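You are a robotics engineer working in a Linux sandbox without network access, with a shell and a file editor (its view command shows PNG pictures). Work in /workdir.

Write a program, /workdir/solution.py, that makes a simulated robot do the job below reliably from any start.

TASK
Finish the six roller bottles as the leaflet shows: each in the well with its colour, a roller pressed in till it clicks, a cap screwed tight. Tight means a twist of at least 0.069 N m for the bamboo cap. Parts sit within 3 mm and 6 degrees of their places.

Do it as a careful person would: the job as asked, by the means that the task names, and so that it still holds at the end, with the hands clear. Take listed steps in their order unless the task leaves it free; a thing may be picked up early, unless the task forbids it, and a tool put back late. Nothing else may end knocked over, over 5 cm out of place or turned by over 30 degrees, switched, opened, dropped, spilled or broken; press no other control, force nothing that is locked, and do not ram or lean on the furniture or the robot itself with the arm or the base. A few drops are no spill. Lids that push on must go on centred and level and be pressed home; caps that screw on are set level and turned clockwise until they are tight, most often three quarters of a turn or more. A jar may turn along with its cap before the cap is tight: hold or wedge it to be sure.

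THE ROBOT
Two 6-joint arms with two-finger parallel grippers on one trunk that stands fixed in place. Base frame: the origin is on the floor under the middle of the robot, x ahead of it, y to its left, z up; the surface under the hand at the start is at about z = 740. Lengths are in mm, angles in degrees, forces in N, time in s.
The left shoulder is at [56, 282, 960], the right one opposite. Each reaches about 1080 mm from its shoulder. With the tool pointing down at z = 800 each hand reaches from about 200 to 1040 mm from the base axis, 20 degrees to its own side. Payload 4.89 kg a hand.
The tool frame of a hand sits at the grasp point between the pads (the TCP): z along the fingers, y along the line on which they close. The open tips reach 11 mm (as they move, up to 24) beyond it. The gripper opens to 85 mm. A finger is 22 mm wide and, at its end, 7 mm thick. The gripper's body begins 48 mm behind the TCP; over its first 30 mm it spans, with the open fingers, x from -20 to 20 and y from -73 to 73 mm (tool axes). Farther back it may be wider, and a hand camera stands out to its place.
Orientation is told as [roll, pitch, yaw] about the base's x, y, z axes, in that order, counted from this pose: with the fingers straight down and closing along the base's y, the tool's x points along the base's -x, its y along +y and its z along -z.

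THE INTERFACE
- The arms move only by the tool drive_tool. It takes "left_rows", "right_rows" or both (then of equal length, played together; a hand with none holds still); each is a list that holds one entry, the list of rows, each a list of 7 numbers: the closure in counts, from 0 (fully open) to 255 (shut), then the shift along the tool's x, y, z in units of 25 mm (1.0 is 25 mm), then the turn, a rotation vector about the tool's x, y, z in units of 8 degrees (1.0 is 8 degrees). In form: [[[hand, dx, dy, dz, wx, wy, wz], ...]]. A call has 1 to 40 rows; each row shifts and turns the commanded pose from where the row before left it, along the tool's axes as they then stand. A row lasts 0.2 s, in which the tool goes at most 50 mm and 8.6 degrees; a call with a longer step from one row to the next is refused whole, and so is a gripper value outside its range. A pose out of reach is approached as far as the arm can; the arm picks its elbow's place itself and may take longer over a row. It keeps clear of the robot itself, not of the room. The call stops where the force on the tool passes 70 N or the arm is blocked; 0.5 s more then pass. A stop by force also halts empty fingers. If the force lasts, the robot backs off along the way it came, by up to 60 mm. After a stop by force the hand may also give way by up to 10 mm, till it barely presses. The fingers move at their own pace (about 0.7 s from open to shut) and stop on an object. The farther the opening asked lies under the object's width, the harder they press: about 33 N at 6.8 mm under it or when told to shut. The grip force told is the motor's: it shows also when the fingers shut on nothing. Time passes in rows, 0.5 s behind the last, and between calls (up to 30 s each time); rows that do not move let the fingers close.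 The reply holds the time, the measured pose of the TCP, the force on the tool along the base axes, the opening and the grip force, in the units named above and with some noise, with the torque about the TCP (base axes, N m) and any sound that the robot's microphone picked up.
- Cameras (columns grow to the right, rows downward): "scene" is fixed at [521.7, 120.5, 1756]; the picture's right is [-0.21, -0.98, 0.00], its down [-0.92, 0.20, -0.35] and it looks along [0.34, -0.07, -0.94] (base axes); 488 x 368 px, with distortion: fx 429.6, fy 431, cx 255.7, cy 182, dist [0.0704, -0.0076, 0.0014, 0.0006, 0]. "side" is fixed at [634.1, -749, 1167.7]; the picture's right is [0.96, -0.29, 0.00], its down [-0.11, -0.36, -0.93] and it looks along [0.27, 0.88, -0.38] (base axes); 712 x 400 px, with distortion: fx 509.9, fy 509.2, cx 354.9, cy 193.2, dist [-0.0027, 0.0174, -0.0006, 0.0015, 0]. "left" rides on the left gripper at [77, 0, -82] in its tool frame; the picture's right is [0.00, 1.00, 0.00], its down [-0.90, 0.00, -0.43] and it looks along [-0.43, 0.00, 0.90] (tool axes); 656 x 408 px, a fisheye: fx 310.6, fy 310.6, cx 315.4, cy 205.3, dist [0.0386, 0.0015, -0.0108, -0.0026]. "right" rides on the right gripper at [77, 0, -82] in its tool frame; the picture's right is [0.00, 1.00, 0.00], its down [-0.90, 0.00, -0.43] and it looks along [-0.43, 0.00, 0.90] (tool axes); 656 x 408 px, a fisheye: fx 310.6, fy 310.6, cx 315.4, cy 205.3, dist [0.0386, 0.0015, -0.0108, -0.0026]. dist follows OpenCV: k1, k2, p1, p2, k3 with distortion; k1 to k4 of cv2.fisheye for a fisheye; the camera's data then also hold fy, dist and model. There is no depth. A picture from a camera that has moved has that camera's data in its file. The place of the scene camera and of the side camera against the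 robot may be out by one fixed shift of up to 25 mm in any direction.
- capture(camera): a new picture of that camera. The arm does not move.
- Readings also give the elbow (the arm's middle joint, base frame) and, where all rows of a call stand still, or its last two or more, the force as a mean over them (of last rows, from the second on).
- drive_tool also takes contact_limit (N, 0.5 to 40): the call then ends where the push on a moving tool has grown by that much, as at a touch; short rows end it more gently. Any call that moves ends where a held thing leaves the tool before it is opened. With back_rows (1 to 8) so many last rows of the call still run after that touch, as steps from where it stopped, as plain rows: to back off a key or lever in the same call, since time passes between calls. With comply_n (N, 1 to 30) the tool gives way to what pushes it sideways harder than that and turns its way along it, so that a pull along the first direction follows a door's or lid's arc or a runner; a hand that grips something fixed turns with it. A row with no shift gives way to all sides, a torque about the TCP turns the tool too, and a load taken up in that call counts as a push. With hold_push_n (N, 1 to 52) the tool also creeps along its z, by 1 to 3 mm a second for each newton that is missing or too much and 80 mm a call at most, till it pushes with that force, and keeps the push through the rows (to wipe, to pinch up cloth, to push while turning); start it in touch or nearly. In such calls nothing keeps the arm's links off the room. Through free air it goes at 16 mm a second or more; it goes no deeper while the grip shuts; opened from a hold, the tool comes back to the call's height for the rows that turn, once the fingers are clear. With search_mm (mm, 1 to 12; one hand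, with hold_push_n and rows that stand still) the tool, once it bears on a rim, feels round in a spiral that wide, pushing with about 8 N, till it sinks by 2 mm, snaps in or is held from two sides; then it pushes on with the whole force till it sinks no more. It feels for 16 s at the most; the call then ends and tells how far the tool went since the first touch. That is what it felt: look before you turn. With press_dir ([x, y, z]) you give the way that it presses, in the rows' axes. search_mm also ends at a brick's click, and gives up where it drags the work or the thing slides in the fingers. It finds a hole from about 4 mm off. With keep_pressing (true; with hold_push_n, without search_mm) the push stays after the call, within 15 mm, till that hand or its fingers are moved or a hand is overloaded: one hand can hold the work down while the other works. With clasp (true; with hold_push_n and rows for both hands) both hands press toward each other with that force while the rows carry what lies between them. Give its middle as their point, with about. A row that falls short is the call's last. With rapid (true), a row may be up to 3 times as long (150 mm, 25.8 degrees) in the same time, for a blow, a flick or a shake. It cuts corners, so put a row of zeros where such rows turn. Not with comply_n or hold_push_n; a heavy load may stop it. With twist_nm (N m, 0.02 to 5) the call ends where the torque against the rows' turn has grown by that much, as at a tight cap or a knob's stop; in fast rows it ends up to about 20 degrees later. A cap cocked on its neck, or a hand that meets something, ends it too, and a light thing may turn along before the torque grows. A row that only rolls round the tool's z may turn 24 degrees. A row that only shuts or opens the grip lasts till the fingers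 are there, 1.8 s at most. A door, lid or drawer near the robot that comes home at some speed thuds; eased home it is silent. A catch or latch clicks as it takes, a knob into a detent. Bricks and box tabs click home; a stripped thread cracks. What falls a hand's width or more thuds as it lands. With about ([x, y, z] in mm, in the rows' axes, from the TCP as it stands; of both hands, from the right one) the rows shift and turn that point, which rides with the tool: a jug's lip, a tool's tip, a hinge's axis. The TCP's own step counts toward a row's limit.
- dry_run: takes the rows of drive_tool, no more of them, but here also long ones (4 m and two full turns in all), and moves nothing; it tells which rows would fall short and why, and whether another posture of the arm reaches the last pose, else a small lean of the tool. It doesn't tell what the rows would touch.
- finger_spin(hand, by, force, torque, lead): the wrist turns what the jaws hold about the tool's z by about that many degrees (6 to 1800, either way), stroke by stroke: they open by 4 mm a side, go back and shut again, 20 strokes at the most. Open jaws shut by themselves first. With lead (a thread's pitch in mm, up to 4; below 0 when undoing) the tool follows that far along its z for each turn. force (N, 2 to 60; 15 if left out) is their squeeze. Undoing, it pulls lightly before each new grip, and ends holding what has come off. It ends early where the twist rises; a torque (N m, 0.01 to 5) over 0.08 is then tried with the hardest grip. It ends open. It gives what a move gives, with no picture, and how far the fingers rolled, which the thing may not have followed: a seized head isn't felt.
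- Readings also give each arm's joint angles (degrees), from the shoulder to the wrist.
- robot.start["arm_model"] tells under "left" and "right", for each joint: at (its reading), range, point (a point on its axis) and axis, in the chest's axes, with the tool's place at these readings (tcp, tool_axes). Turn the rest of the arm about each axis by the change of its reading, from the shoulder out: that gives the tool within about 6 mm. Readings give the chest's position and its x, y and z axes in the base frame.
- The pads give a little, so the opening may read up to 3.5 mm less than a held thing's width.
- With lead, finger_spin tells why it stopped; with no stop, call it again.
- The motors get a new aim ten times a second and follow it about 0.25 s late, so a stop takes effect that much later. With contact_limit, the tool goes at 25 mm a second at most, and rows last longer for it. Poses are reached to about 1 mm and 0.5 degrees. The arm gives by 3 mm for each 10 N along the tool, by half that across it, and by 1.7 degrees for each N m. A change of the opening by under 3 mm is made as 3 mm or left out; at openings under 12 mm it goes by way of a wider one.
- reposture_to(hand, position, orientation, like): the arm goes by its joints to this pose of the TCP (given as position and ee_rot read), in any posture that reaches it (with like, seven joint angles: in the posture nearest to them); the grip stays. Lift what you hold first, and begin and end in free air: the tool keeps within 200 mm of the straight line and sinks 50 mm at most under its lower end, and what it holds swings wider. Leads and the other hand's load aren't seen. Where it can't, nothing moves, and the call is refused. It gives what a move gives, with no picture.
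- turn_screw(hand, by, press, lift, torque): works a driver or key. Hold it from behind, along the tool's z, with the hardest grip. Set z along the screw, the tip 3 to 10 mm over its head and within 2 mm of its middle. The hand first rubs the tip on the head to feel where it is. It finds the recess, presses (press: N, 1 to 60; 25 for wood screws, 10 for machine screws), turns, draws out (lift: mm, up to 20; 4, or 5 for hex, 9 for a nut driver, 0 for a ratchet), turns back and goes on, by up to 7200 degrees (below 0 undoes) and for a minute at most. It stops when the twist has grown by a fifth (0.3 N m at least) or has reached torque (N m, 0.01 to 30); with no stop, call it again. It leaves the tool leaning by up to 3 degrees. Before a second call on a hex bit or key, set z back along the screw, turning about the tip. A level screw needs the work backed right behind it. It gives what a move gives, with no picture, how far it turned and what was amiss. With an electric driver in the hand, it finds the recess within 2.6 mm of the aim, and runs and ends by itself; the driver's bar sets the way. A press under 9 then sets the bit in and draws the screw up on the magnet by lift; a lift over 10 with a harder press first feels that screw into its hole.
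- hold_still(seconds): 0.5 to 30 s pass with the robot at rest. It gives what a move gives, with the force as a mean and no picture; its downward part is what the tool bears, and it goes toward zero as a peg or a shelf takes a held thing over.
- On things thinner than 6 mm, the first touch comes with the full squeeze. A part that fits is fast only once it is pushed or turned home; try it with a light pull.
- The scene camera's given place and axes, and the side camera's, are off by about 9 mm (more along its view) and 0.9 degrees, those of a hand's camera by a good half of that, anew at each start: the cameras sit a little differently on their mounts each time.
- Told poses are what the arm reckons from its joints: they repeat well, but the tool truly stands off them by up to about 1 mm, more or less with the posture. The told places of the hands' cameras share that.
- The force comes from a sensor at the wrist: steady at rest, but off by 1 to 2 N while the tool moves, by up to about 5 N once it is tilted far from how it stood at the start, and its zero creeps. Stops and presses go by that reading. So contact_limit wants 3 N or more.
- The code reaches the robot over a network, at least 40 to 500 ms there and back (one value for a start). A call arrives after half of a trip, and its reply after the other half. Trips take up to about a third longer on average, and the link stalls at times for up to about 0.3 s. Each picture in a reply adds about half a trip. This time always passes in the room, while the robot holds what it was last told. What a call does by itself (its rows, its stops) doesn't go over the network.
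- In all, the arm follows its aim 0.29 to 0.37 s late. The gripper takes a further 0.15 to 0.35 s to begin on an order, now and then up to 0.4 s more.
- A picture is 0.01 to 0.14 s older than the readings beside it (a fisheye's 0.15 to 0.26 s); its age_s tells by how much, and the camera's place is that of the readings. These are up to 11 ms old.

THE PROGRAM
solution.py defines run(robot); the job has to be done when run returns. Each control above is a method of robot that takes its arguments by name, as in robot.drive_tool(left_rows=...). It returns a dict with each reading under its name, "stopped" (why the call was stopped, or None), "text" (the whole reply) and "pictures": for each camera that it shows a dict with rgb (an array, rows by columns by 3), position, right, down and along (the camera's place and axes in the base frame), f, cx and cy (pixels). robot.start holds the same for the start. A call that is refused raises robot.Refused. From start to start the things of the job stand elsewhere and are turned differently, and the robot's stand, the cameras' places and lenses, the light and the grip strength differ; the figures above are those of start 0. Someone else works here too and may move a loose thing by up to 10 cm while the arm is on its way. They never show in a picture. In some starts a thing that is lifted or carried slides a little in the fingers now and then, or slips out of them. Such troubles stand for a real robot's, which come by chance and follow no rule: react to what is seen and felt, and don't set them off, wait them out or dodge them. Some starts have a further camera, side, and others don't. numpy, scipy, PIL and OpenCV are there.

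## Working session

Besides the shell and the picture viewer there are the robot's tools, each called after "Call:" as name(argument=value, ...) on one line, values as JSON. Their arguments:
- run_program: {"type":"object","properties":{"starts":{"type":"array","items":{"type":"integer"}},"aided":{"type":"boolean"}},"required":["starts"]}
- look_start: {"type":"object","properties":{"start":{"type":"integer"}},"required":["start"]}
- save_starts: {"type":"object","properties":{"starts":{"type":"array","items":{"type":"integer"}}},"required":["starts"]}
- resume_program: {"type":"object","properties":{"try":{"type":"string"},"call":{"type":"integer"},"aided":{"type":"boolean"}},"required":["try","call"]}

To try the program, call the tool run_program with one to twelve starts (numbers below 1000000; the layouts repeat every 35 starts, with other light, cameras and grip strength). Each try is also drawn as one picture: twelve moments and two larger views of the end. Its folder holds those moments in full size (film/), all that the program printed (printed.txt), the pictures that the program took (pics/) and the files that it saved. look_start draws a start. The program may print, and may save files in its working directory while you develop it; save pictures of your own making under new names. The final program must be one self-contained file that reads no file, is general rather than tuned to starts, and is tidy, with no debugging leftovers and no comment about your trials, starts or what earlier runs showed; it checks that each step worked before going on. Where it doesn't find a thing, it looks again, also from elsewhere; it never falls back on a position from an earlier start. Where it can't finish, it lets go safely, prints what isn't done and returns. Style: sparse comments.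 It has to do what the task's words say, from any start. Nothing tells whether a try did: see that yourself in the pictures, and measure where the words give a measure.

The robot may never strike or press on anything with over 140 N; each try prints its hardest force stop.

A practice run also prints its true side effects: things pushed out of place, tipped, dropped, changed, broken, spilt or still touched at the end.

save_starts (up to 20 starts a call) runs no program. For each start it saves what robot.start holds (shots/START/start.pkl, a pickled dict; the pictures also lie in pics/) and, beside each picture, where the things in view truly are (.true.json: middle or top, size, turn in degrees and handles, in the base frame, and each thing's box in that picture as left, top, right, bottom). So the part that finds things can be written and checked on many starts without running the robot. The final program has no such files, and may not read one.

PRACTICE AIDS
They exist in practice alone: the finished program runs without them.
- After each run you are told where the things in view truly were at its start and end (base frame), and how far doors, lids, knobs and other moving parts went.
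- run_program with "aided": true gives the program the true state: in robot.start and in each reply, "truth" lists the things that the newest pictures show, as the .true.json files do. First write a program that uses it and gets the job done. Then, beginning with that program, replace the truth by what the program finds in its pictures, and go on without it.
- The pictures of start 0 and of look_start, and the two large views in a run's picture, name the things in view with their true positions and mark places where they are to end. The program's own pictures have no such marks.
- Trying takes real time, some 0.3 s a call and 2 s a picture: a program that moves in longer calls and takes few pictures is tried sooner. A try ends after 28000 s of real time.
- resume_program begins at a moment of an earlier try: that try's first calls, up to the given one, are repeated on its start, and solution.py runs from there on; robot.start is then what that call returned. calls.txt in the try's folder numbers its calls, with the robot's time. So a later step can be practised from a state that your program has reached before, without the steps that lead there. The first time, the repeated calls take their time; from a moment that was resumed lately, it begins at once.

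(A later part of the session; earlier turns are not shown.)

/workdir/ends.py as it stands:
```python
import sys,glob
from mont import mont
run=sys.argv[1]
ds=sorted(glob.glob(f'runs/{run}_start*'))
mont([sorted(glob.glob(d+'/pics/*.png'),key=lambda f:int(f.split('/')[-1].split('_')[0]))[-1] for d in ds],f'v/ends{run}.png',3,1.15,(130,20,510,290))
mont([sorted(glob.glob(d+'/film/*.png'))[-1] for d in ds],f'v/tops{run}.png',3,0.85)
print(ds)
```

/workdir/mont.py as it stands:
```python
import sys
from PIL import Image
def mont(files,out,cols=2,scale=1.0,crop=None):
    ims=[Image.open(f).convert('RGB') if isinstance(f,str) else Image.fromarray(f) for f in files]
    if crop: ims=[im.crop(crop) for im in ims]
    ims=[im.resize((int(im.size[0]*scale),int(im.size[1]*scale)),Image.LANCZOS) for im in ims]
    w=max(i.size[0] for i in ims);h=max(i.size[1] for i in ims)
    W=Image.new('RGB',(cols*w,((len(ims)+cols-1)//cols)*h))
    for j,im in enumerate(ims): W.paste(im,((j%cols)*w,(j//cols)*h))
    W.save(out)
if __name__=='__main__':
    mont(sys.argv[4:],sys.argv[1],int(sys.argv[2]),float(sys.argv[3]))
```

View /workdir/v/ends030.png

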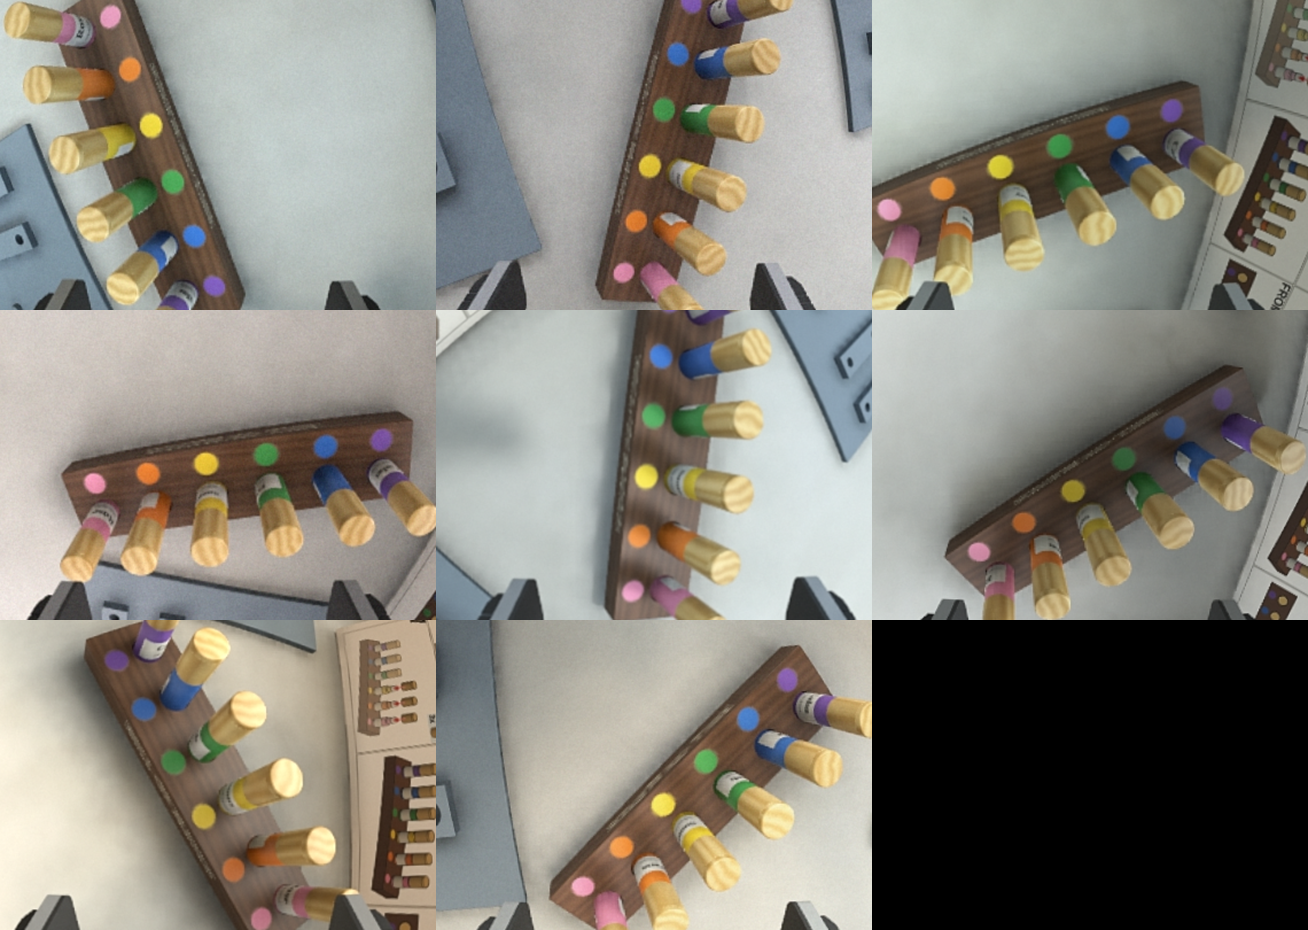

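View /workdir/v/tops030.png

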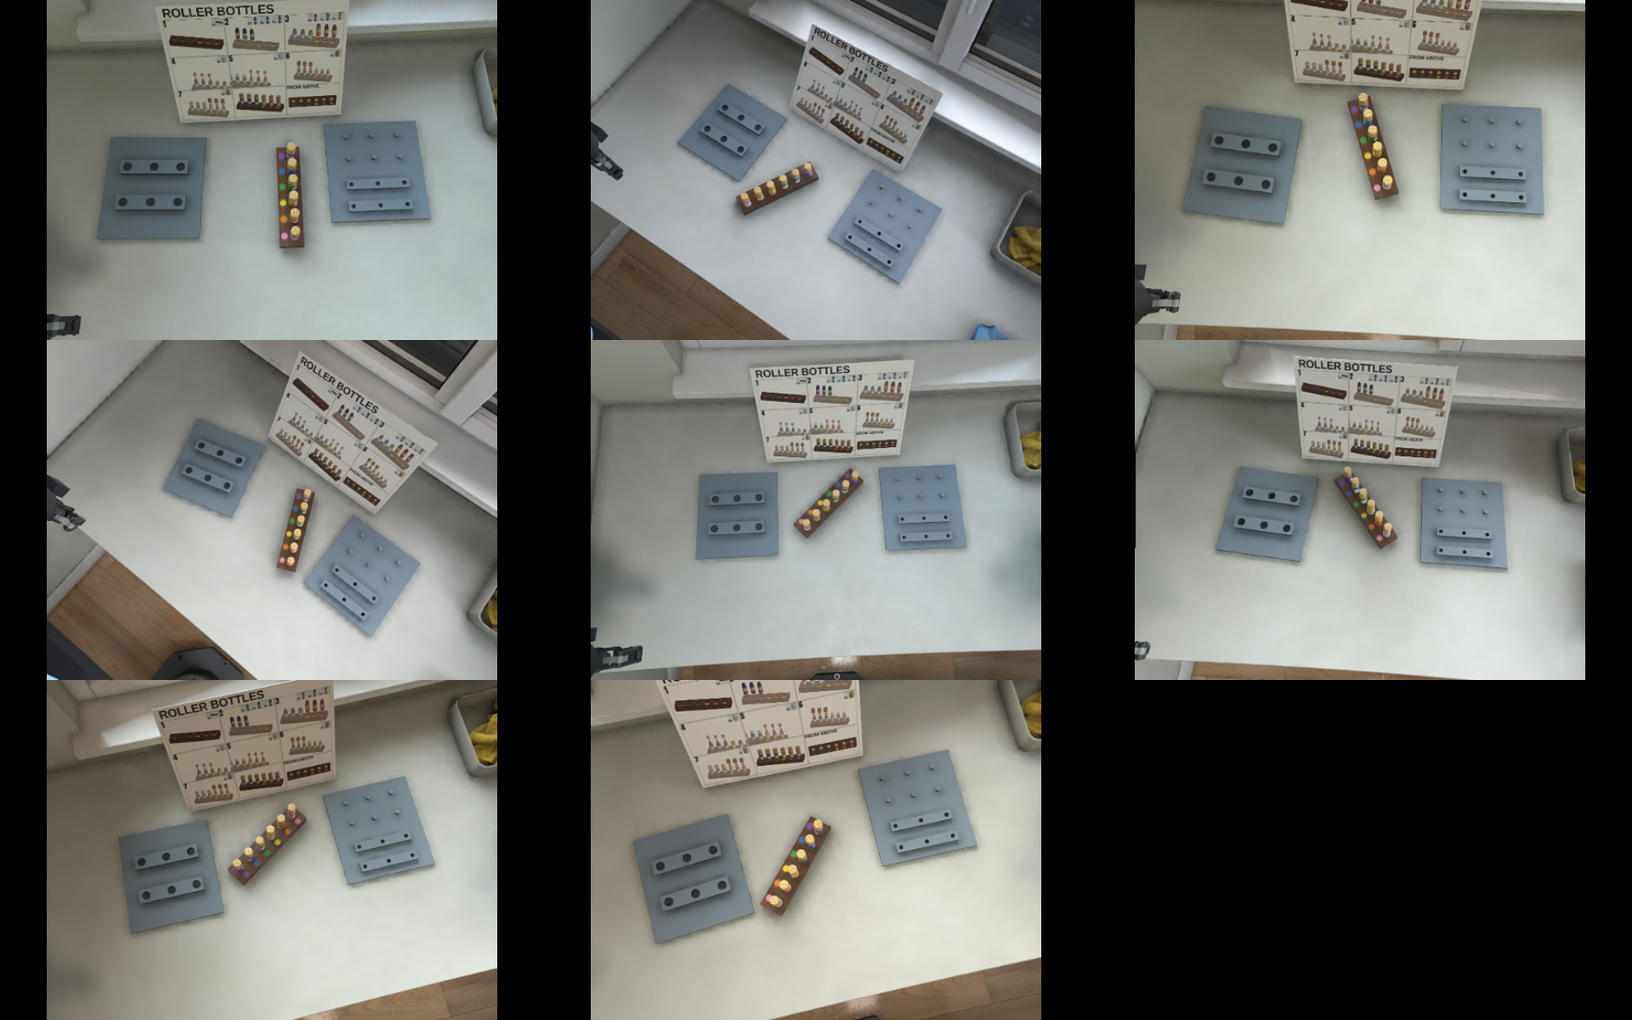

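Call:
run_program(starts=[209,212,218,219,226,230,234,235])

```text
start 209: the program ran to its end; ended at 1655 s after 802 calls; force stops 0; side effects: none; picture: runs/031_start209/film.png
truly, at the start (base frame, mm): bottle block middle [768.0, 114.0, 752.0], turned 116.0 degrees; purple roller bottle middle [900.0, 326.0, 780.0], turned 171.0 degrees; blue roller bottle middle [917.0, 288.0, 780.0], turned 175.0 degrees; green roller bottle middle [873.0, 562.0, 750.0], turned -3.0 degrees; yellow roller bottle middle [902.0, 376.0, 780.0], turned 39.0 degrees; orange roller bottle middle [976.0, 431.0, 750.0], turned -91.0 degrees; pink roller bottle middle [793.0, 514.0, 780.0], turned 125.0 degrees; steel roller middle [653.0, -91.0, 747.0], turned 161.0 degrees; bamboo cap middle [763.0, -54.0, 758.0], turned -111.0 degrees; steel roller middle [674.0, -67.0, 747.0], turned 23.0 degrees; bamboo cap middle [918.0, -279.0, 758.0], turned 176.0 degrees; steel roller middle [668.0, -292.0, 747.0], turned -63.0 degrees; bamboo cap middle [955.0, -215.0, 750.0], turned 180.0 degrees; steel roller middle [894.0, -188.0, 755.0], turned -159.0 degrees; bamboo cap middle [750.0, -260.0, 758.0], turned 93.0 degrees; steel roller middle [862.0, -79.0, 755.0], turned 174.0 degrees
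truly, at the end (base frame, mm): bottle block middle [768.0, 114.0, 752.0], turned 117.0 degrees; purple roller bottle middle [807.0, 22.0, 778.0], turned 85.0 degrees; blue roller bottle middle [789.0, 57.0, 778.0], turned 69.0 degrees; green roller bottle middle [771.0, 93.0, 778.0], turned -163.0 degrees; yellow roller bottle middle [753.0, 129.0, 778.0], turned -51.0 degrees; orange roller bottle middle [735.0, 165.0, 778.0], turned 176.0 degrees; pink roller bottle middle [717.0, 200.0, 778.0], turned 28.0 degrees; steel roller middle [771.0, 93.0, 814.0], turned 71.0 degrees; bamboo cap middle [789.0, 57.0, 815.0], turned 37.0 degrees; steel roller middle [807.0, 22.0, 814.0], turned -77.0 degrees; bamboo cap middle [735.0, 165.0, 815.0], turned 81.0 degrees; steel roller middle [789.0, 57.0, 814.0], turned 175.0 degrees; bamboo cap middle [717.0, 200.0, 815.0], turned -101.0 degrees; steel roller middle [735.0, 165.0, 814.0], turned 123.0 degrees; bamboo cap middle [807.0, 22.0, 815.0], turned -105.0 degrees; steel roller middle [753.0, 129.0, 814.0], turned -46.0 degrees
All six bottles are finished.

start 212: the program ran to its end; ended at 1452 s after 773 calls; force stops 0; side effects: none; picture: runs/031_start212/film.png
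truly, at the start (base frame, mm): bottle block middle [813.0, 117.0, 752.0], turned -66.0 degrees; purple roller bottle middle [955.0, 336.0, 772.0], turned -79.0 degrees; blue roller bottle middle [756.0, 296.0, 780.0], turned 144.0 degrees; green roller bottle middle [891.0, 400.0, 780.0], turned -131.0 degrees; yellow roller bottle middle [862.0, 516.0, 780.0], turned 60.0 degrees; orange roller bottle middle [910.0, 472.0, 780.0], turned -117.0 degrees; pink roller bottle middle [843.0, 310.0, 780.0], turned 22.0 degrees; steel roller middle [743.0, -127.0, 755.0], turned 3.0 degrees; bamboo cap middle [799.0, -182.0, 758.0], turned -173.0 degrees; steel roller middle [715.0, -20.0, 747.0], turned -17.0 degrees; bamboo cap middle [831.0, -17.0, 750.0], turned -135.0 degrees; steel roller middle [652.0, -255.0, 747.0], turned -168.0 degrees; bamboo cap middle [934.0, -87.0, 758.0], turned -111.0 degrees; steel roller middle [916.0, -134.0, 755.0], turned 123.0 degrees; bamboo cap middle [987.0, -247.0, 750.0], turned -136.0 degrees; steel roller middle [850.0, -272.0, 755.0], turned 37.0 degrees
truly, at the end (base frame, mm): bottle block middle [813.0, 116.0, 752.0], turned -66.0 degrees; purple roller bottle middle [778.0, 210.0, 778.0], turned 157.0 degrees; blue roller bottle middle [795.0, 174.0, 778.0], turned 34.0 degrees; green roller bottle middle [811.0, 137.0, 778.0], turned 108.0 degrees; yellow roller bottle middle [827.0, 100.0, 778.0], turned -37.0 degrees; orange roller bottle middle [844.0, 64.0, 778.0], turned 140.0 degrees; pink roller bottle middle [860.0, 27.0, 778.0], turned -82.0 degrees; steel roller middle [795.0, 174.0, 814.0], turned -161.0 degrees; bamboo cap middle [795.0, 174.0, 815.0], turned -138.0 degrees; steel roller middle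 [860.0, 27.0, 814.0], turned 147.0 degrees; bamboo cap middle [811.0, 137.0, 815.0], turned -14.0 degrees; steel roller middle [778.0, 210.0, 814.0], turned -30.0 degrees; bamboo cap middle [844.0, 64.0, 815.0], turned -134.0 degrees; steel roller middle [844.0, 64.0, 814.0], turned -12.0 degrees; bamboo cap middle [860.0, 27.0, 815.0], turned 6.0 degrees; steel roller middle [827.0, 100.0, 814.0], turned 178.0 degrees
All six bottles are finished.

start 218: the program ran to its end; ended at 1656 s after 844 calls; force stops 0; side effects: none; picture: runs/031_start218/film.png
truly, at the start (base frame, mm): bottle block middle [872.0, 100.0, 752.0], turned -90.0 degrees; purple roller bottle middle [747.0, 537.0, 750.0], turned 1.0 degrees; blue roller bottle middle [886.0, 286.0, 780.0], turned -7.0 degrees; green roller bottle middle [809.0, 467.0, 780.0], turned -10.0 degrees; yellow roller bottle middle [870.0, 468.0, 780.0], turned -33.0 degrees; orange roller bottle middle [978.0, 440.0, 750.0], turned 93.0 degrees; pink roller bottle middle [799.0, 374.0, 780.0], turned -122.0 degrees; steel roller middle [621.0, -38.0, 747.0], turned 172.0 degrees; bamboo cap middle [784.0, -258.0, 758.0], turned 98.0 degrees; steel roller middle [706.0, -305.0, 747.0], turned 11.0 degrees; bamboo cap middle [808.0, -138.0, 758.0], turned 94.0 degrees; steel roller middle [673.0, -259.0, 747.0], turned -136.0 degrees; bamboo cap middle [853.0, -277.0, 758.0], turned 165.0 degrees; steel roller middle [976.0, -139.0, 747.0], turned -44.0 degrees; bamboo cap middle [819.0, -60.0, 758.0], turned 99.0 degrees; steel roller middle [964.0, -230.0, 747.0], turned -27.0 degrees
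truly, at the end (base frame, mm): bottle block middle [868.0, 100.0, 752.0], turned -90.0 degrees; purple roller bottle middle [876.0, 200.0, 778.0], turned -170.0 degrees; blue roller bottle middle [875.0, 159.0, 778.0], turned -159.0 degrees; green roller bottle middle [876.0, 120.0, 778.0], turned -157.0 degrees; yellow roller bottle middle [876.0, 80.0, 778.0], turned -166.0 degrees; orange roller bottle middle [876.0, 40.0, 778.0], turned 125.0 degrees; pink roller bottle middle [875.0, 0.0, 778.0], turned 122.0 degrees; steel roller middle [875.0, 159.0, 814.0], turned 29.0 degrees; bamboo cap middle [876.0, 200.0, 815.0], turned -124.0 degrees; steel roller middle [876.0, 120.0, 814.0], turned 179.0 degrees; bamboo cap middle [875.0, 159.0, 815.0], turned 178.0 degrees; steel roller middle [876.0, 200.0, 814.0], turned -89.0 degrees; bamboo cap middle [876.0, 80.0, 815.0], turned -167.0 degrees; steel roller middle [876.0, 80.0, 814.0], turned 26.0 degrees; bamboo cap middle [876.0, 120.0, 815.0], turned -128.0 degrees; steel roller middle [875.0, 0.0, 814.0], turned 83.0 degrees
All six bottles are finished.

start 219: the program ran to its end; ended at 1515 s after 783 calls; force stops 0; side effects: none; picture: runs/031_start219/film.png
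truly, at the start (base frame, mm): bottle block middle [825.0, 44.0, 752.0], turned -7.0 degrees; purple roller bottle middle [880.0, 206.0, 772.0], turned 81.0 degrees; blue roller bottle middle [936.0, 372.0, 780.0], turned -143.0 degrees; green roller bottle middle [801.0, 393.0, 780.0], turned -163.0 degrees; yellow roller bottle middle [929.0, 284.0, 780.0], turned -107.0 degrees; orange roller bottle middle [878.0, 473.0, 772.0], turned -164.0 degrees; pink roller bottle middle [768.0, 436.0, 780.0], turned -11.0 degrees; steel roller middle [667.0, -229.0, 747.0], turned 108.0 degrees; bamboo cap middle [915.0, -250.0, 758.0], turned -121.0 degrees; steel roller middle [667.0, -205.0, 747.0], turned 52.0 degrees; bamboo cap middle [921.0, -162.0, 758.0], turned 96.0 degrees; steel roller middle [710.0, -296.0, 755.0], turned -52.0 degrees; bamboo cap middle [761.0, -302.0, 758.0], turned 25.0 degrees; steel roller middle [819.0, -206.0, 755.0], turned -4.0 degrees; bamboo cap middle [753.0, -222.0, 758.0], turned -10.0 degrees; steel roller middle [815.0, -94.0, 755.0], turned -121.0 degrees
truly, at the end (base frame, mm): bottle block middle [825.0, 45.0, 752.0], turned -6.0 degrees; purple roller bottle middle [726.0, 63.0, 778.0], turned 38.0 degrees; blue roller bottle middle [766.0, 59.0, 778.0], turned 178.0 degrees; green roller bottle middle [806.0, 54.0, 778.0], turned 145.0 degrees; yellow roller bottle middle [846.0, 50.0, 778.0], turned 167.0 degrees; orange roller bottle middle [885.0, 46.0, 778.0], turned 118.0 degrees; pink roller bottle middle [925.0, 42.0, 778.0], turned -108.0 degrees; steel roller middle [766.0, 59.0, 814.0], turned 125.0 degrees; bamboo cap middle [846.0, 50.0, 815.0], turned 96.0 degrees; steel roller middle [726.0, 63.0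, 814.0], turned 133.0 degrees; bamboo cap middle [885.0, 46.0, 815.0], turned 109.0 degrees; steel roller middle [806.0, 54.0, 814.0], turned -64.0 degrees; bamboo cap middle [766.0, 59.0, 815.0], turned -59.0 degrees; steel roller middle [885.0, 46.0, 814.0], turned -119.0 degrees; bamboo cap middle [726.0, 63.0, 815.0], turned -2.0 degrees; steel roller middle [846.0, 50.0, 814.0], turned 2.0 degrees
All six bottles are finished.

start 226: the program ran to its end; ended at 1484 s after 814 calls; force stops 0; side effects: none; picture: runs/031_start226/film.png
truly, at the start (base frame, mm): bottle block middle [748.0, 131.0, 752.0], turned -14.0 degrees; purple roller bottle middle [748.0, 284.0, 780.0], turned -147.0 degrees; blue roller bottle middle [970.0, 313.0, 764.0], turned 40.0 degrees; green roller bottle middle [858.0, 260.0, 772.0], turned -52.0 degrees; yellow roller bottle middle [873.0, 505.0, 780.0], turned 172.0 degrees; orange roller bottle middle [821.0, 555.0, 750.0], turned 0.0 degrees; pink roller bottle middle [920.0, 484.0, 780.0], turned -115.0 degrees; steel roller middle [648.0, -85.0, 747.0], turned 40.0 degrees; bamboo cap middle [841.0, -384.0, 750.0], turned -83.0 degrees; steel roller middle [692.0, -212.0, 755.0], turned 45.0 degrees; bamboo cap middle [1018.0, -119.0, 750.0], turned -162.0 degrees; steel roller middle [697.0, -315.0, 747.0], turned 35.0 degrees; bamboo cap middle [820.0, -53.0, 758.0], turned 94.0 degrees; steel roller middle [750.0, -118.0, 755.0], turned -78.0 degrees; bamboo cap middle [932.0, 25.0, 750.0], turned 80.0 degrees; steel roller middle [936.0, -264.0, 755.0], turned 39.0 degrees
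truly, at the end (base frame, mm): bottle block middle [746.0, 130.0, 752.0], turned -15.0 degrees; purple roller bottle middle [651.0, 163.0, 778.0], turned -135.0 degrees; blue roller bottle middle [690.0, 151.0, 778.0], turned 132.0 degrees; green roller bottle middle [728.0, 142.0, 778.0], turned -158.0 degrees; yellow roller bottle middle [767.0, 131.0, 778.0], turned 63.0 degrees; orange roller bottle middle [806.0, 121.0, 778.0], turned -58.0 degrees; pink roller bottle middle [844.0, 111.0, 778.0], turned -39.0 degrees; steel roller middle [651.0, 163.0, 814.0], turned -74.0 degrees; bamboo cap middle [767.0, 131.0, 815.0], turned 157.0 degrees; steel roller middle [690.0, 151.0, 814.0], turned -36.0 degrees; bamboo cap middle [844.0, 111.0, 815.0], turned -74.0 degrees; steel roller middle [728.0, 142.0, 814.0], turned 51.0 degrees; bamboo cap middle [728.0, 142.0, 815.0], turned -60.0 degrees; steel roller middle [767.0, 131.0, 814.0], turned -108.0 degrees; bamboo cap middle [806.0, 121.0, 815.0], turned -119.0 degrees; steel roller middle [844.0, 111.0, 814.0], turned -59.0 degrees
All six bottles are finished.

start 230: the program ran to its end; ended at 1597 s after 790 calls; force stops 0; side effects: none; picture: runs/031_start230/film.png
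truly, at the start (base frame, mm): bottle block middle [739.0, 104.0, 752.0], turned -160.0 degrees; purple roller bottle middle [799.0, 280.0, 780.0], turned 23.0 degrees; blue roller bottle middle [807.0, 504.0, 780.0], turned 11.0 degrees; green roller bottle middle [805.0, 366.0, 780.0], turned 114.0 degrees; yellow roller bottle middle [750.0, 281.0, 780.0], turned 119.0 degrees; orange roller bottle middle [881.0, 228.0, 750.0], turned 175.0 degrees; pink roller bottle middle [862.0, 481.0, 780.0], turned -44.0 degrees; steel roller middle [677.0, -127.0, 747.0], turned -165.0 degrees; bamboo cap middle [869.0, -109.0, 758.0], turned 166.0 degrees; steel roller middle [639.0, -71.0, 747.0], turned -52.0 degrees; bamboo cap middle [814.0, 4.0, 750.0], turned -86.0 degrees; steel roller middle [658.0, -197.0, 747.0], turned 165.0 degrees; bamboo cap middle [858.0, -203.0, 758.0], turned -142.0 degrees; steel roller middle [866.0, -24.0, 747.0], turned 178.0 degrees; bamboo cap middle [839.0, -280.0, 758.0], turned -3.0 degrees; steel roller middle [941.0, -270.0, 755.0], turned 174.0 degrees
truly, at the end (base frame, mm): bottle block middle [736.0, 104.0, 752.0], turned -159.0 degrees; purple roller bottle middle [831.0, 134.0, 778.0], turned -164.0 degrees; blue roller bottle middle [794.0, 120.0, 778.0], turned -173.0 degrees; green roller bottle middle [757.0, 106.0, 778.0], turned -80.0 degrees; yellow roller bottle middle [720.0, 91.0, 778.0], turned 77.0 degrees; orange roller bottle middle [683.0, 77.0, 778.0], turned -58.0 degrees; pink roller bottle middle [645.0, 61.0, 778.0], turned 131.0 degrees; steel roller middle [831.0, 134.0, 814.0], turned 53.0 degrees; bamboo cap middle [683.0, 77.0, 815.0], turned 14.0 degrees; steel roller middle [720.0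, 91.0, 814.0], turned 63.0 degrees; bamboo cap middle [794.0, 120.0, 815.0], turned -161.0 degrees; steel roller middle [794.0, 120.0, 814.0], turned -22.0 degrees; bamboo cap middle [720.0, 91.0, 815.0], turned 155.0 degrees; steel roller middle [683.0, 77.0, 814.0], turned 26.0 degrees; bamboo cap middle [757.0, 106.0, 815.0], turned 155.0 degrees; steel roller middle [645.0, 61.0, 814.0], turned 168.0 degrees
getting ready: the right arm was stopped: stopped in row 13 (right hand): the held thing left the tool; the commanded pose is now the measured one
getting ready: the right arm was stopped: stopped in row 5 (right hand): the held thing left the tool; the commanded pose is now the measured one
orange bottle, seating: the orange bottle is not in the fingers
All six bottles are finished.

start 234: the program ran to its end; ended at 1484 s after 787 calls; force stops 0; side effects: none; picture: runs/031_start234/film.png
truly, at the start (base frame, mm): bottle block middle [883.0, 69.0, 752.0], turned -47.0 degrees; purple roller bottle middle [1005.0, 208.0, 772.0], turned -20.0 degrees; blue roller bottle middle [953.0, 343.0, 780.0], turned 23.0 degrees; green roller bottle middle [926.0, 464.0, 780.0], turned 147.0 degrees; yellow roller bottle middle [834.0, 235.0, 780.0], turned -87.0 degrees; orange roller bottle middle [814.0, 471.0, 780.0], turned -121.0 degrees; pink roller bottle middle [985.0, 386.0, 780.0], turned -123.0 degrees; steel roller middle [705.0, -300.0, 747.0], turned 54.0 degrees; bamboo cap middle [938.0, -341.0, 758.0], turned 147.0 degrees; steel roller middle [677.0, -147.0, 747.0], turned 18.0 degrees; bamboo cap middle [824.0, -319.0, 758.0], turned 116.0 degrees; steel roller middle [785.0, -113.0, 755.0], turned 77.0 degrees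; bamboo cap middle [880.0, -175.0, 758.0], turned 35.0 degrees; steel roller middle [980.0, -351.0, 755.0], turned -89.0 degrees; bamboo cap middle [1039.0, -375.0, 750.0], turned -65.0 degrees; steel roller middle [961.0, -279.0, 755.0], turned 89.0 degrees
truly, at the end (base frame, mm): bottle block middle [881.0, 68.0, 752.0], turned -48.0 degrees; purple roller bottle middle [819.0, 147.0, 778.0], turned -36.0 degrees; blue roller bottle middle [846.0, 118.0, 778.0], turned -92.0 degrees; green roller bottle middle [872.0, 88.0, 778.0], turned 11.0 degrees; yellow roller bottle middle [899.0, 58.0, 778.0], turned -172.0 degrees; orange roller bottle middle [925.0, 28.0, 778.0], turned 111.0 degrees; pink roller bottle middle [952.0, -2.0, 778.0], turned 138.0 degrees; steel roller middle [819.0, 147.0, 814.0], turned 139.0 degrees; bamboo cap middle [925.0, 28.0, 815.0], turned -87.0 degrees; steel roller middle [925.0, 28.0, 814.0], turned 169.0 degrees; bamboo cap middle [819.0, 147.0, 815.0], turned -93.0 degrees; steel roller middle [846.0, 118.0, 814.0], turned -122.0 degrees; bamboo cap middle [872.0, 88.0, 815.0], turned -88.0 degrees; steel roller middle [952.0, -2.0, 814.0], turned -116.0 degrees; bamboo cap middle [952.0, -2.0, 815.0], turned 97.0 degrees; steel roller middle [872.0, 88.0, 814.0], turned -161.0 degrees
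All six bottles are finished.

start 235: the program ran to its end; ended at 1786 s after 844 calls; force stops 0; side effects: none; picture: runs/031_start235/film.png
truly, at the start (base frame, mm): bottle block middle [751.0, 26.0, 752.0], turned -16.0 degrees; purple roller bottle middle [773.0, 404.0, 780.0], turned -144.0 degrees; blue roller bottle middle [843.0, 181.0, 780.0], turned 34.0 degrees; green roller bottle middle [826.0, 288.0, 780.0], turned -154.0 degrees; yellow roller bottle middle [868.0, 450.0, 750.0], turned 1.0 degrees; orange roller bottle middle [914.0, 208.0, 780.0], turned -92.0 degrees; pink roller bottle middle [934.0, 159.0, 772.0], turned -70.0 degrees; steel roller middle [658.0, -219.0, 747.0], turned -63.0 degrees; bamboo cap middle [801.0, -185.0, 758.0], turned -103.0 degrees; steel roller middle [658.0, -359.0, 747.0], turned 1.0 degrees; bamboo cap middle [968.0, -199.0, 750.0], turned 23.0 degrees; steel roller middle [659.0, -391.0, 747.0], turned 20.0 degrees; bamboo cap middle [838.0, -415.0, 750.0], turned 176.0 degrees; steel roller middle [899.0, -156.0, 755.0], turned -125.0 degrees; bamboo cap middle [828.0, -322.0, 758.0], turned -32.0 degrees; steel roller middle [787.0, -364.0, 755.0], turned -134.0 degrees
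truly, at the end (base frame, mm): bottle block middle [750.0, 24.0, 752.0], turned -17.0 degrees; purple roller bottle middle [656.0, 60.0, 778.0], turned 131.0 degrees; blue roller bottle middle [694.0, 48.0, 778.0], turned -18.0 degrees; green roller bottle middle [732.0, 36.0, 778.0], turned 154.0 degrees; yellow roller bottle middle [771.0, 25.0, 778.0], turned -32.0 degrees; orange roller bottle middle [809.0, 13.0, 778.0], turned -149.0 degrees; pink roller bottle middle [848.0, 2.0, 778.0], turned 41.0 degrees; steel roller middle [809.0, 13.0, 814.0], turned 45.0 degrees; bamboo cap middle [694.0, 48.0, 815.0], turned -86.0 degrees; steel roller middle [656.0, 60.0, 814.0], turned 103.0 degrees; bamboo cap middle [848.0, 2.0, 815.0], turned 16.0 degrees; steel roller middle [771.0, 25.0, 814.0], turned 20.0 degrees; bamboo cap middle [771.0, 25.0, 815.0], turned -93.0 degrees; steel roller middle [848.0, 2.0, 814.0], turned -96.0 degrees; bamboo cap middle [732.0, 36.0, 815.0], turned -76.0 degrees; steel roller middle [694.0, 48.0, 814.0], turned -107.0 degrees
purple bottle, roller: the roller did not go in
All six bottles are finished.
```

```bash
cd /workdir; python ends.py 031; cmp solution.py runs/031_start209/solution.py && cmp solution.py runs/030_start201/solution.py && echo same; cat callpics.py fin.py; grep -v -E 'drive_tool$|capture$' runs/031_start230/calls.txt | head
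```

```text
['runs/031_start209', 'runs/031_start212', 'runs/031_start218', 'runs/031_start219', 'runs/031_start226', 'runs/031_start230', 'runs/031_start234', 'runs/031_start235']
same
import sys,glob
from mont import mont
def pics(run):
    calls=[int(l.split()[0]) for l in open(f'runs/{run}/calls.txt') if 'capture' in l]
    files=sorted([x for x in glob.glob(f'runs/{run}/pics/*.png') if '/000_' not in x],key=lambda x:int(x.split('/')[-1].split('_')[0]))[-len(calls):]
    return dict(zip(calls,files))
if __name__=='__main__':
    P=pics(sys.argv[1]); fs=[P[int(c)] for c in sys.argv[2:]]; print(fs); mont(fs,'v/cp.png',3,0.75)
from lib import *
import json
from callpics import pics
class Fin:
    """replay of a final-build run from its pictures"""
    def __init__(s,run):
        s.P=pics(run); s.calls=sorted(s.P); s.A={h:FakeArm(h) for h in ('left','right')}
        V=[s.view(c) for c in s.calls[:3]]
        s.sc=Scene(); s.sc.set_fixtures({LEFT_TRAY:LEFT_TRAY.find(V[:2]),LEAFLET:LEAFLET.find(V),RIGHT_TRAY:RIGHT_TRAY.find(V[1:])}); b=find_block(V)
        for h,T in (('left',LEFT_TRAY),('right',RIGHT_TRAY)):
            cs=[c for c in s.calls[3:] if h in s.P[c]]
            V=[s.view(c) for c in cs[:4]]; b=find_block(V[-1:],(),b.origin,130); b=calibrate(s.A[h],V,b)
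            V=[s.view(c) for c in cs[4:11]]; s.sc.set_fixtures({k:k.find(V,s.sc.fixtures[k]) for k in (T,LEAFLET)})
        s.home=s.sc.block=b
    def view(s,c,w=85.5):
        f=s.P[c]; pic=json.load(open(f[:-3]+'json')); pic['rgb']=np.array(Image.open(f).convert('RGB'))
        a=s.A['left' if 'left' in f else 'right']; C=np.array([pic['right'],pic['down'],pic['along']]).T
        R=Rotation.from_matrix(C@CAMERA_AXES.T).as_matrix(); a._p=(np.array(pic['position'])-R@CAMERA_AT,R); a._w=w
        v=View(pic,a); v.raw=pic['rgb']; v.n=c; return v
```

View /workdir/v/ends031.png

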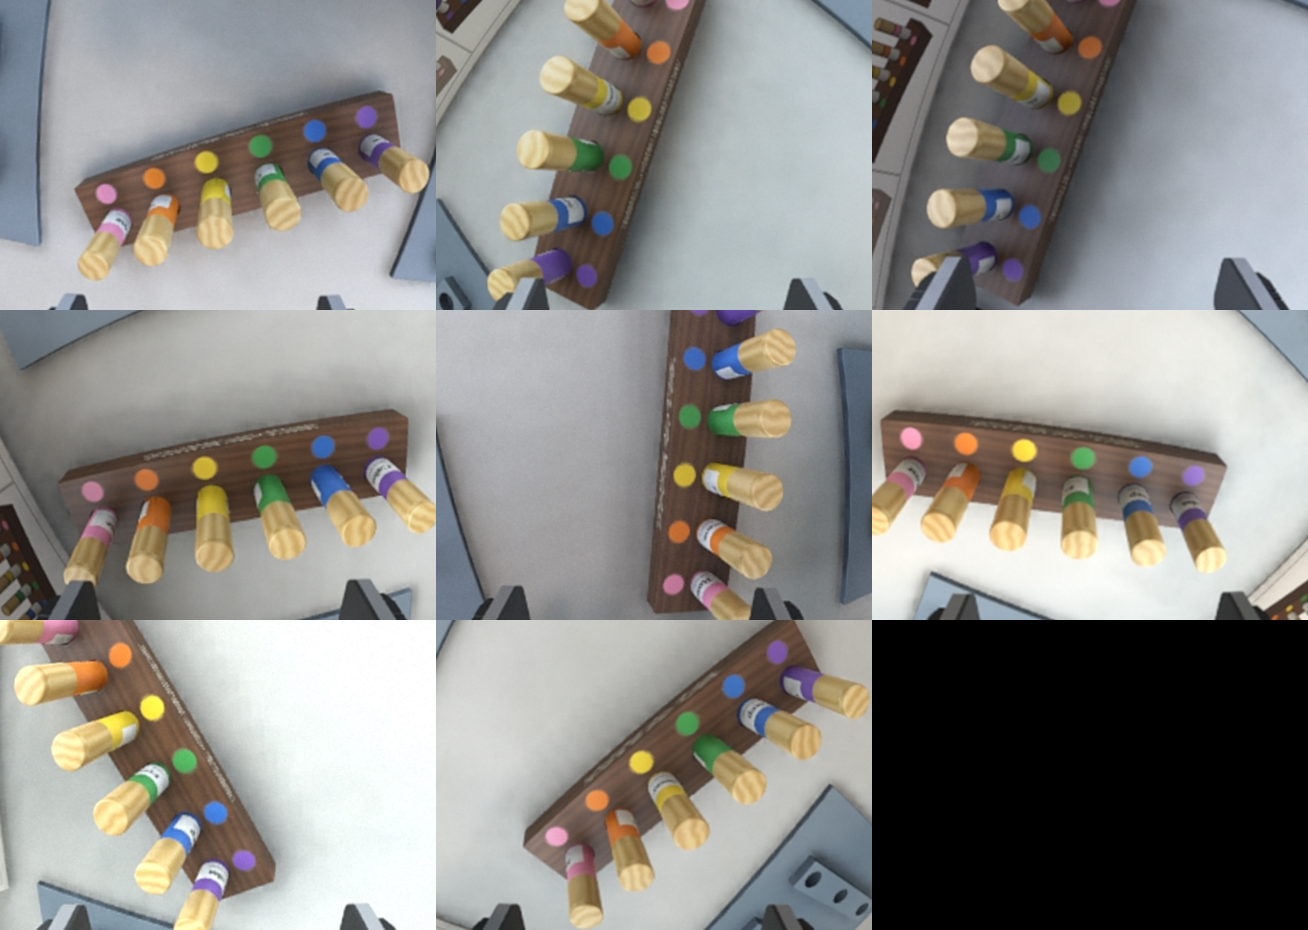

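View /workdir/v/tops031.png

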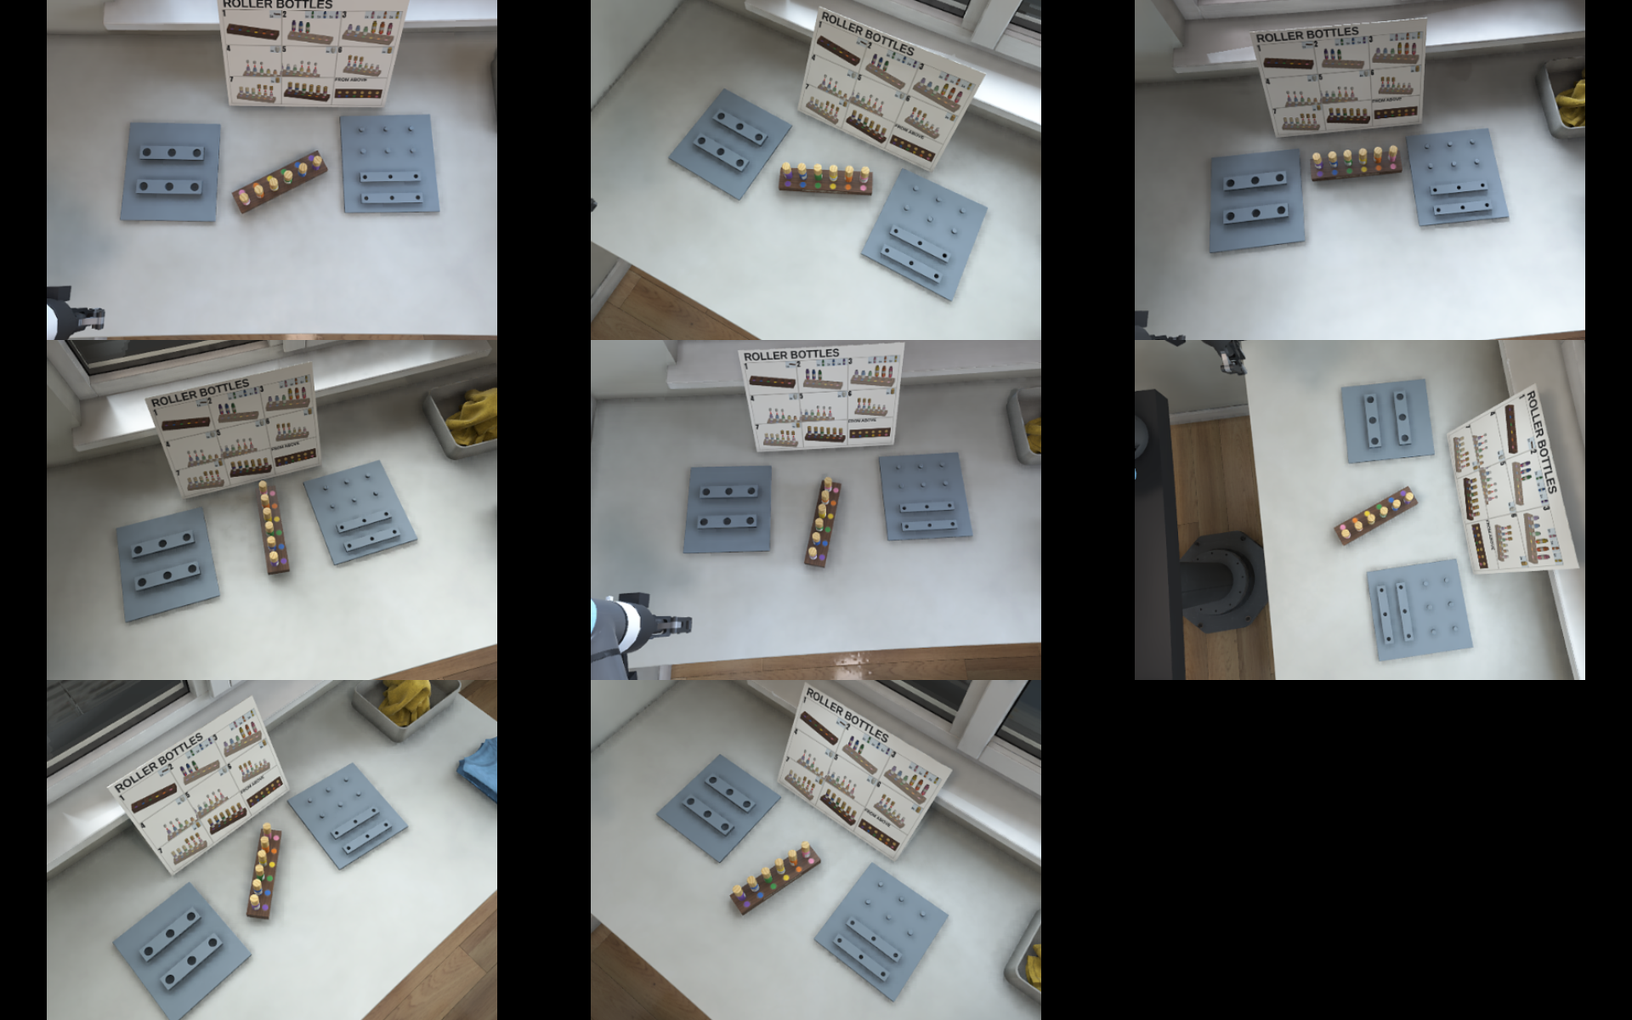

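```bash
cd /workdir; sed -n 48,100p runs/031_start230/calls.txt | awk '{printf "%s:%s:%s ", $1,$2,substr($4,1,1)}'; echo; C=$(awk '$4=="capture" && $1>50 && $1<100 {print $1}' runs/031_start230/calls.txt | head -6); python callpics.py 031_start230 $C; grep -l -E 'getting ready.*(left the tool|slipped)' runs/0[23]*/log.txt runs/0[23]*/printed.txt runs/019*/log.txt 2>/dev/null; ls -d runs/019* runs/02[04679]* runs/03* | wc -l
```

```text
48:89.9:c 49:92.0:d 50:92.2:c 51:94.4:d 52:94.6:c 53:105.7:d 54:105.9:c 55:109.5:d 56:110.8:d 57:114.1:d 58:116.6:d 59:118.7:d 60:121.9:d 61:122.9:d 62:124.2:d 63:125.7:d 64:128.3:d 65:128.5:c 66:131.5:d 67:131.7:c 68:134.7:d 69:134.8:c 70:138.1:d 71:138.3:c 72:141.7:d 73:142.9:d 74:146.2:d 75:148.6:d 76:150.3:d 77:151.3:d 78:152.8:d 79:154.4:d 80:156.4:d 81:156.6:c 82:159.4:d 83:160.7:d 84:164.0:d 85:166.2:d 86:168.1:d 87:169.7:d 88:175.0:d 89:176.5:d 90:177.9:d 91:179.7:d 92:183.2:d 93:186.3:d 94:186.5:c 95:188.8:d 96:189.0:c 97:192.8:d 98:194.3:d 99:197.8:d 100:199.5:d 
['runs/031_start230/pics/063_right.png', 'runs/031_start230/pics/066_right.png', 'runs/031_start230/pics/080_right.png', 'runs/031_start230/pics/082_right.png', 'runs/031_start230/pics/084_right.png', 'runs/031_start230/pics/087_right.png']
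runs/020_start25/log.txt
runs/029_start184/log.txt
runs/031_start230/printed.txt
runs/019_start14/log.txt
76
```

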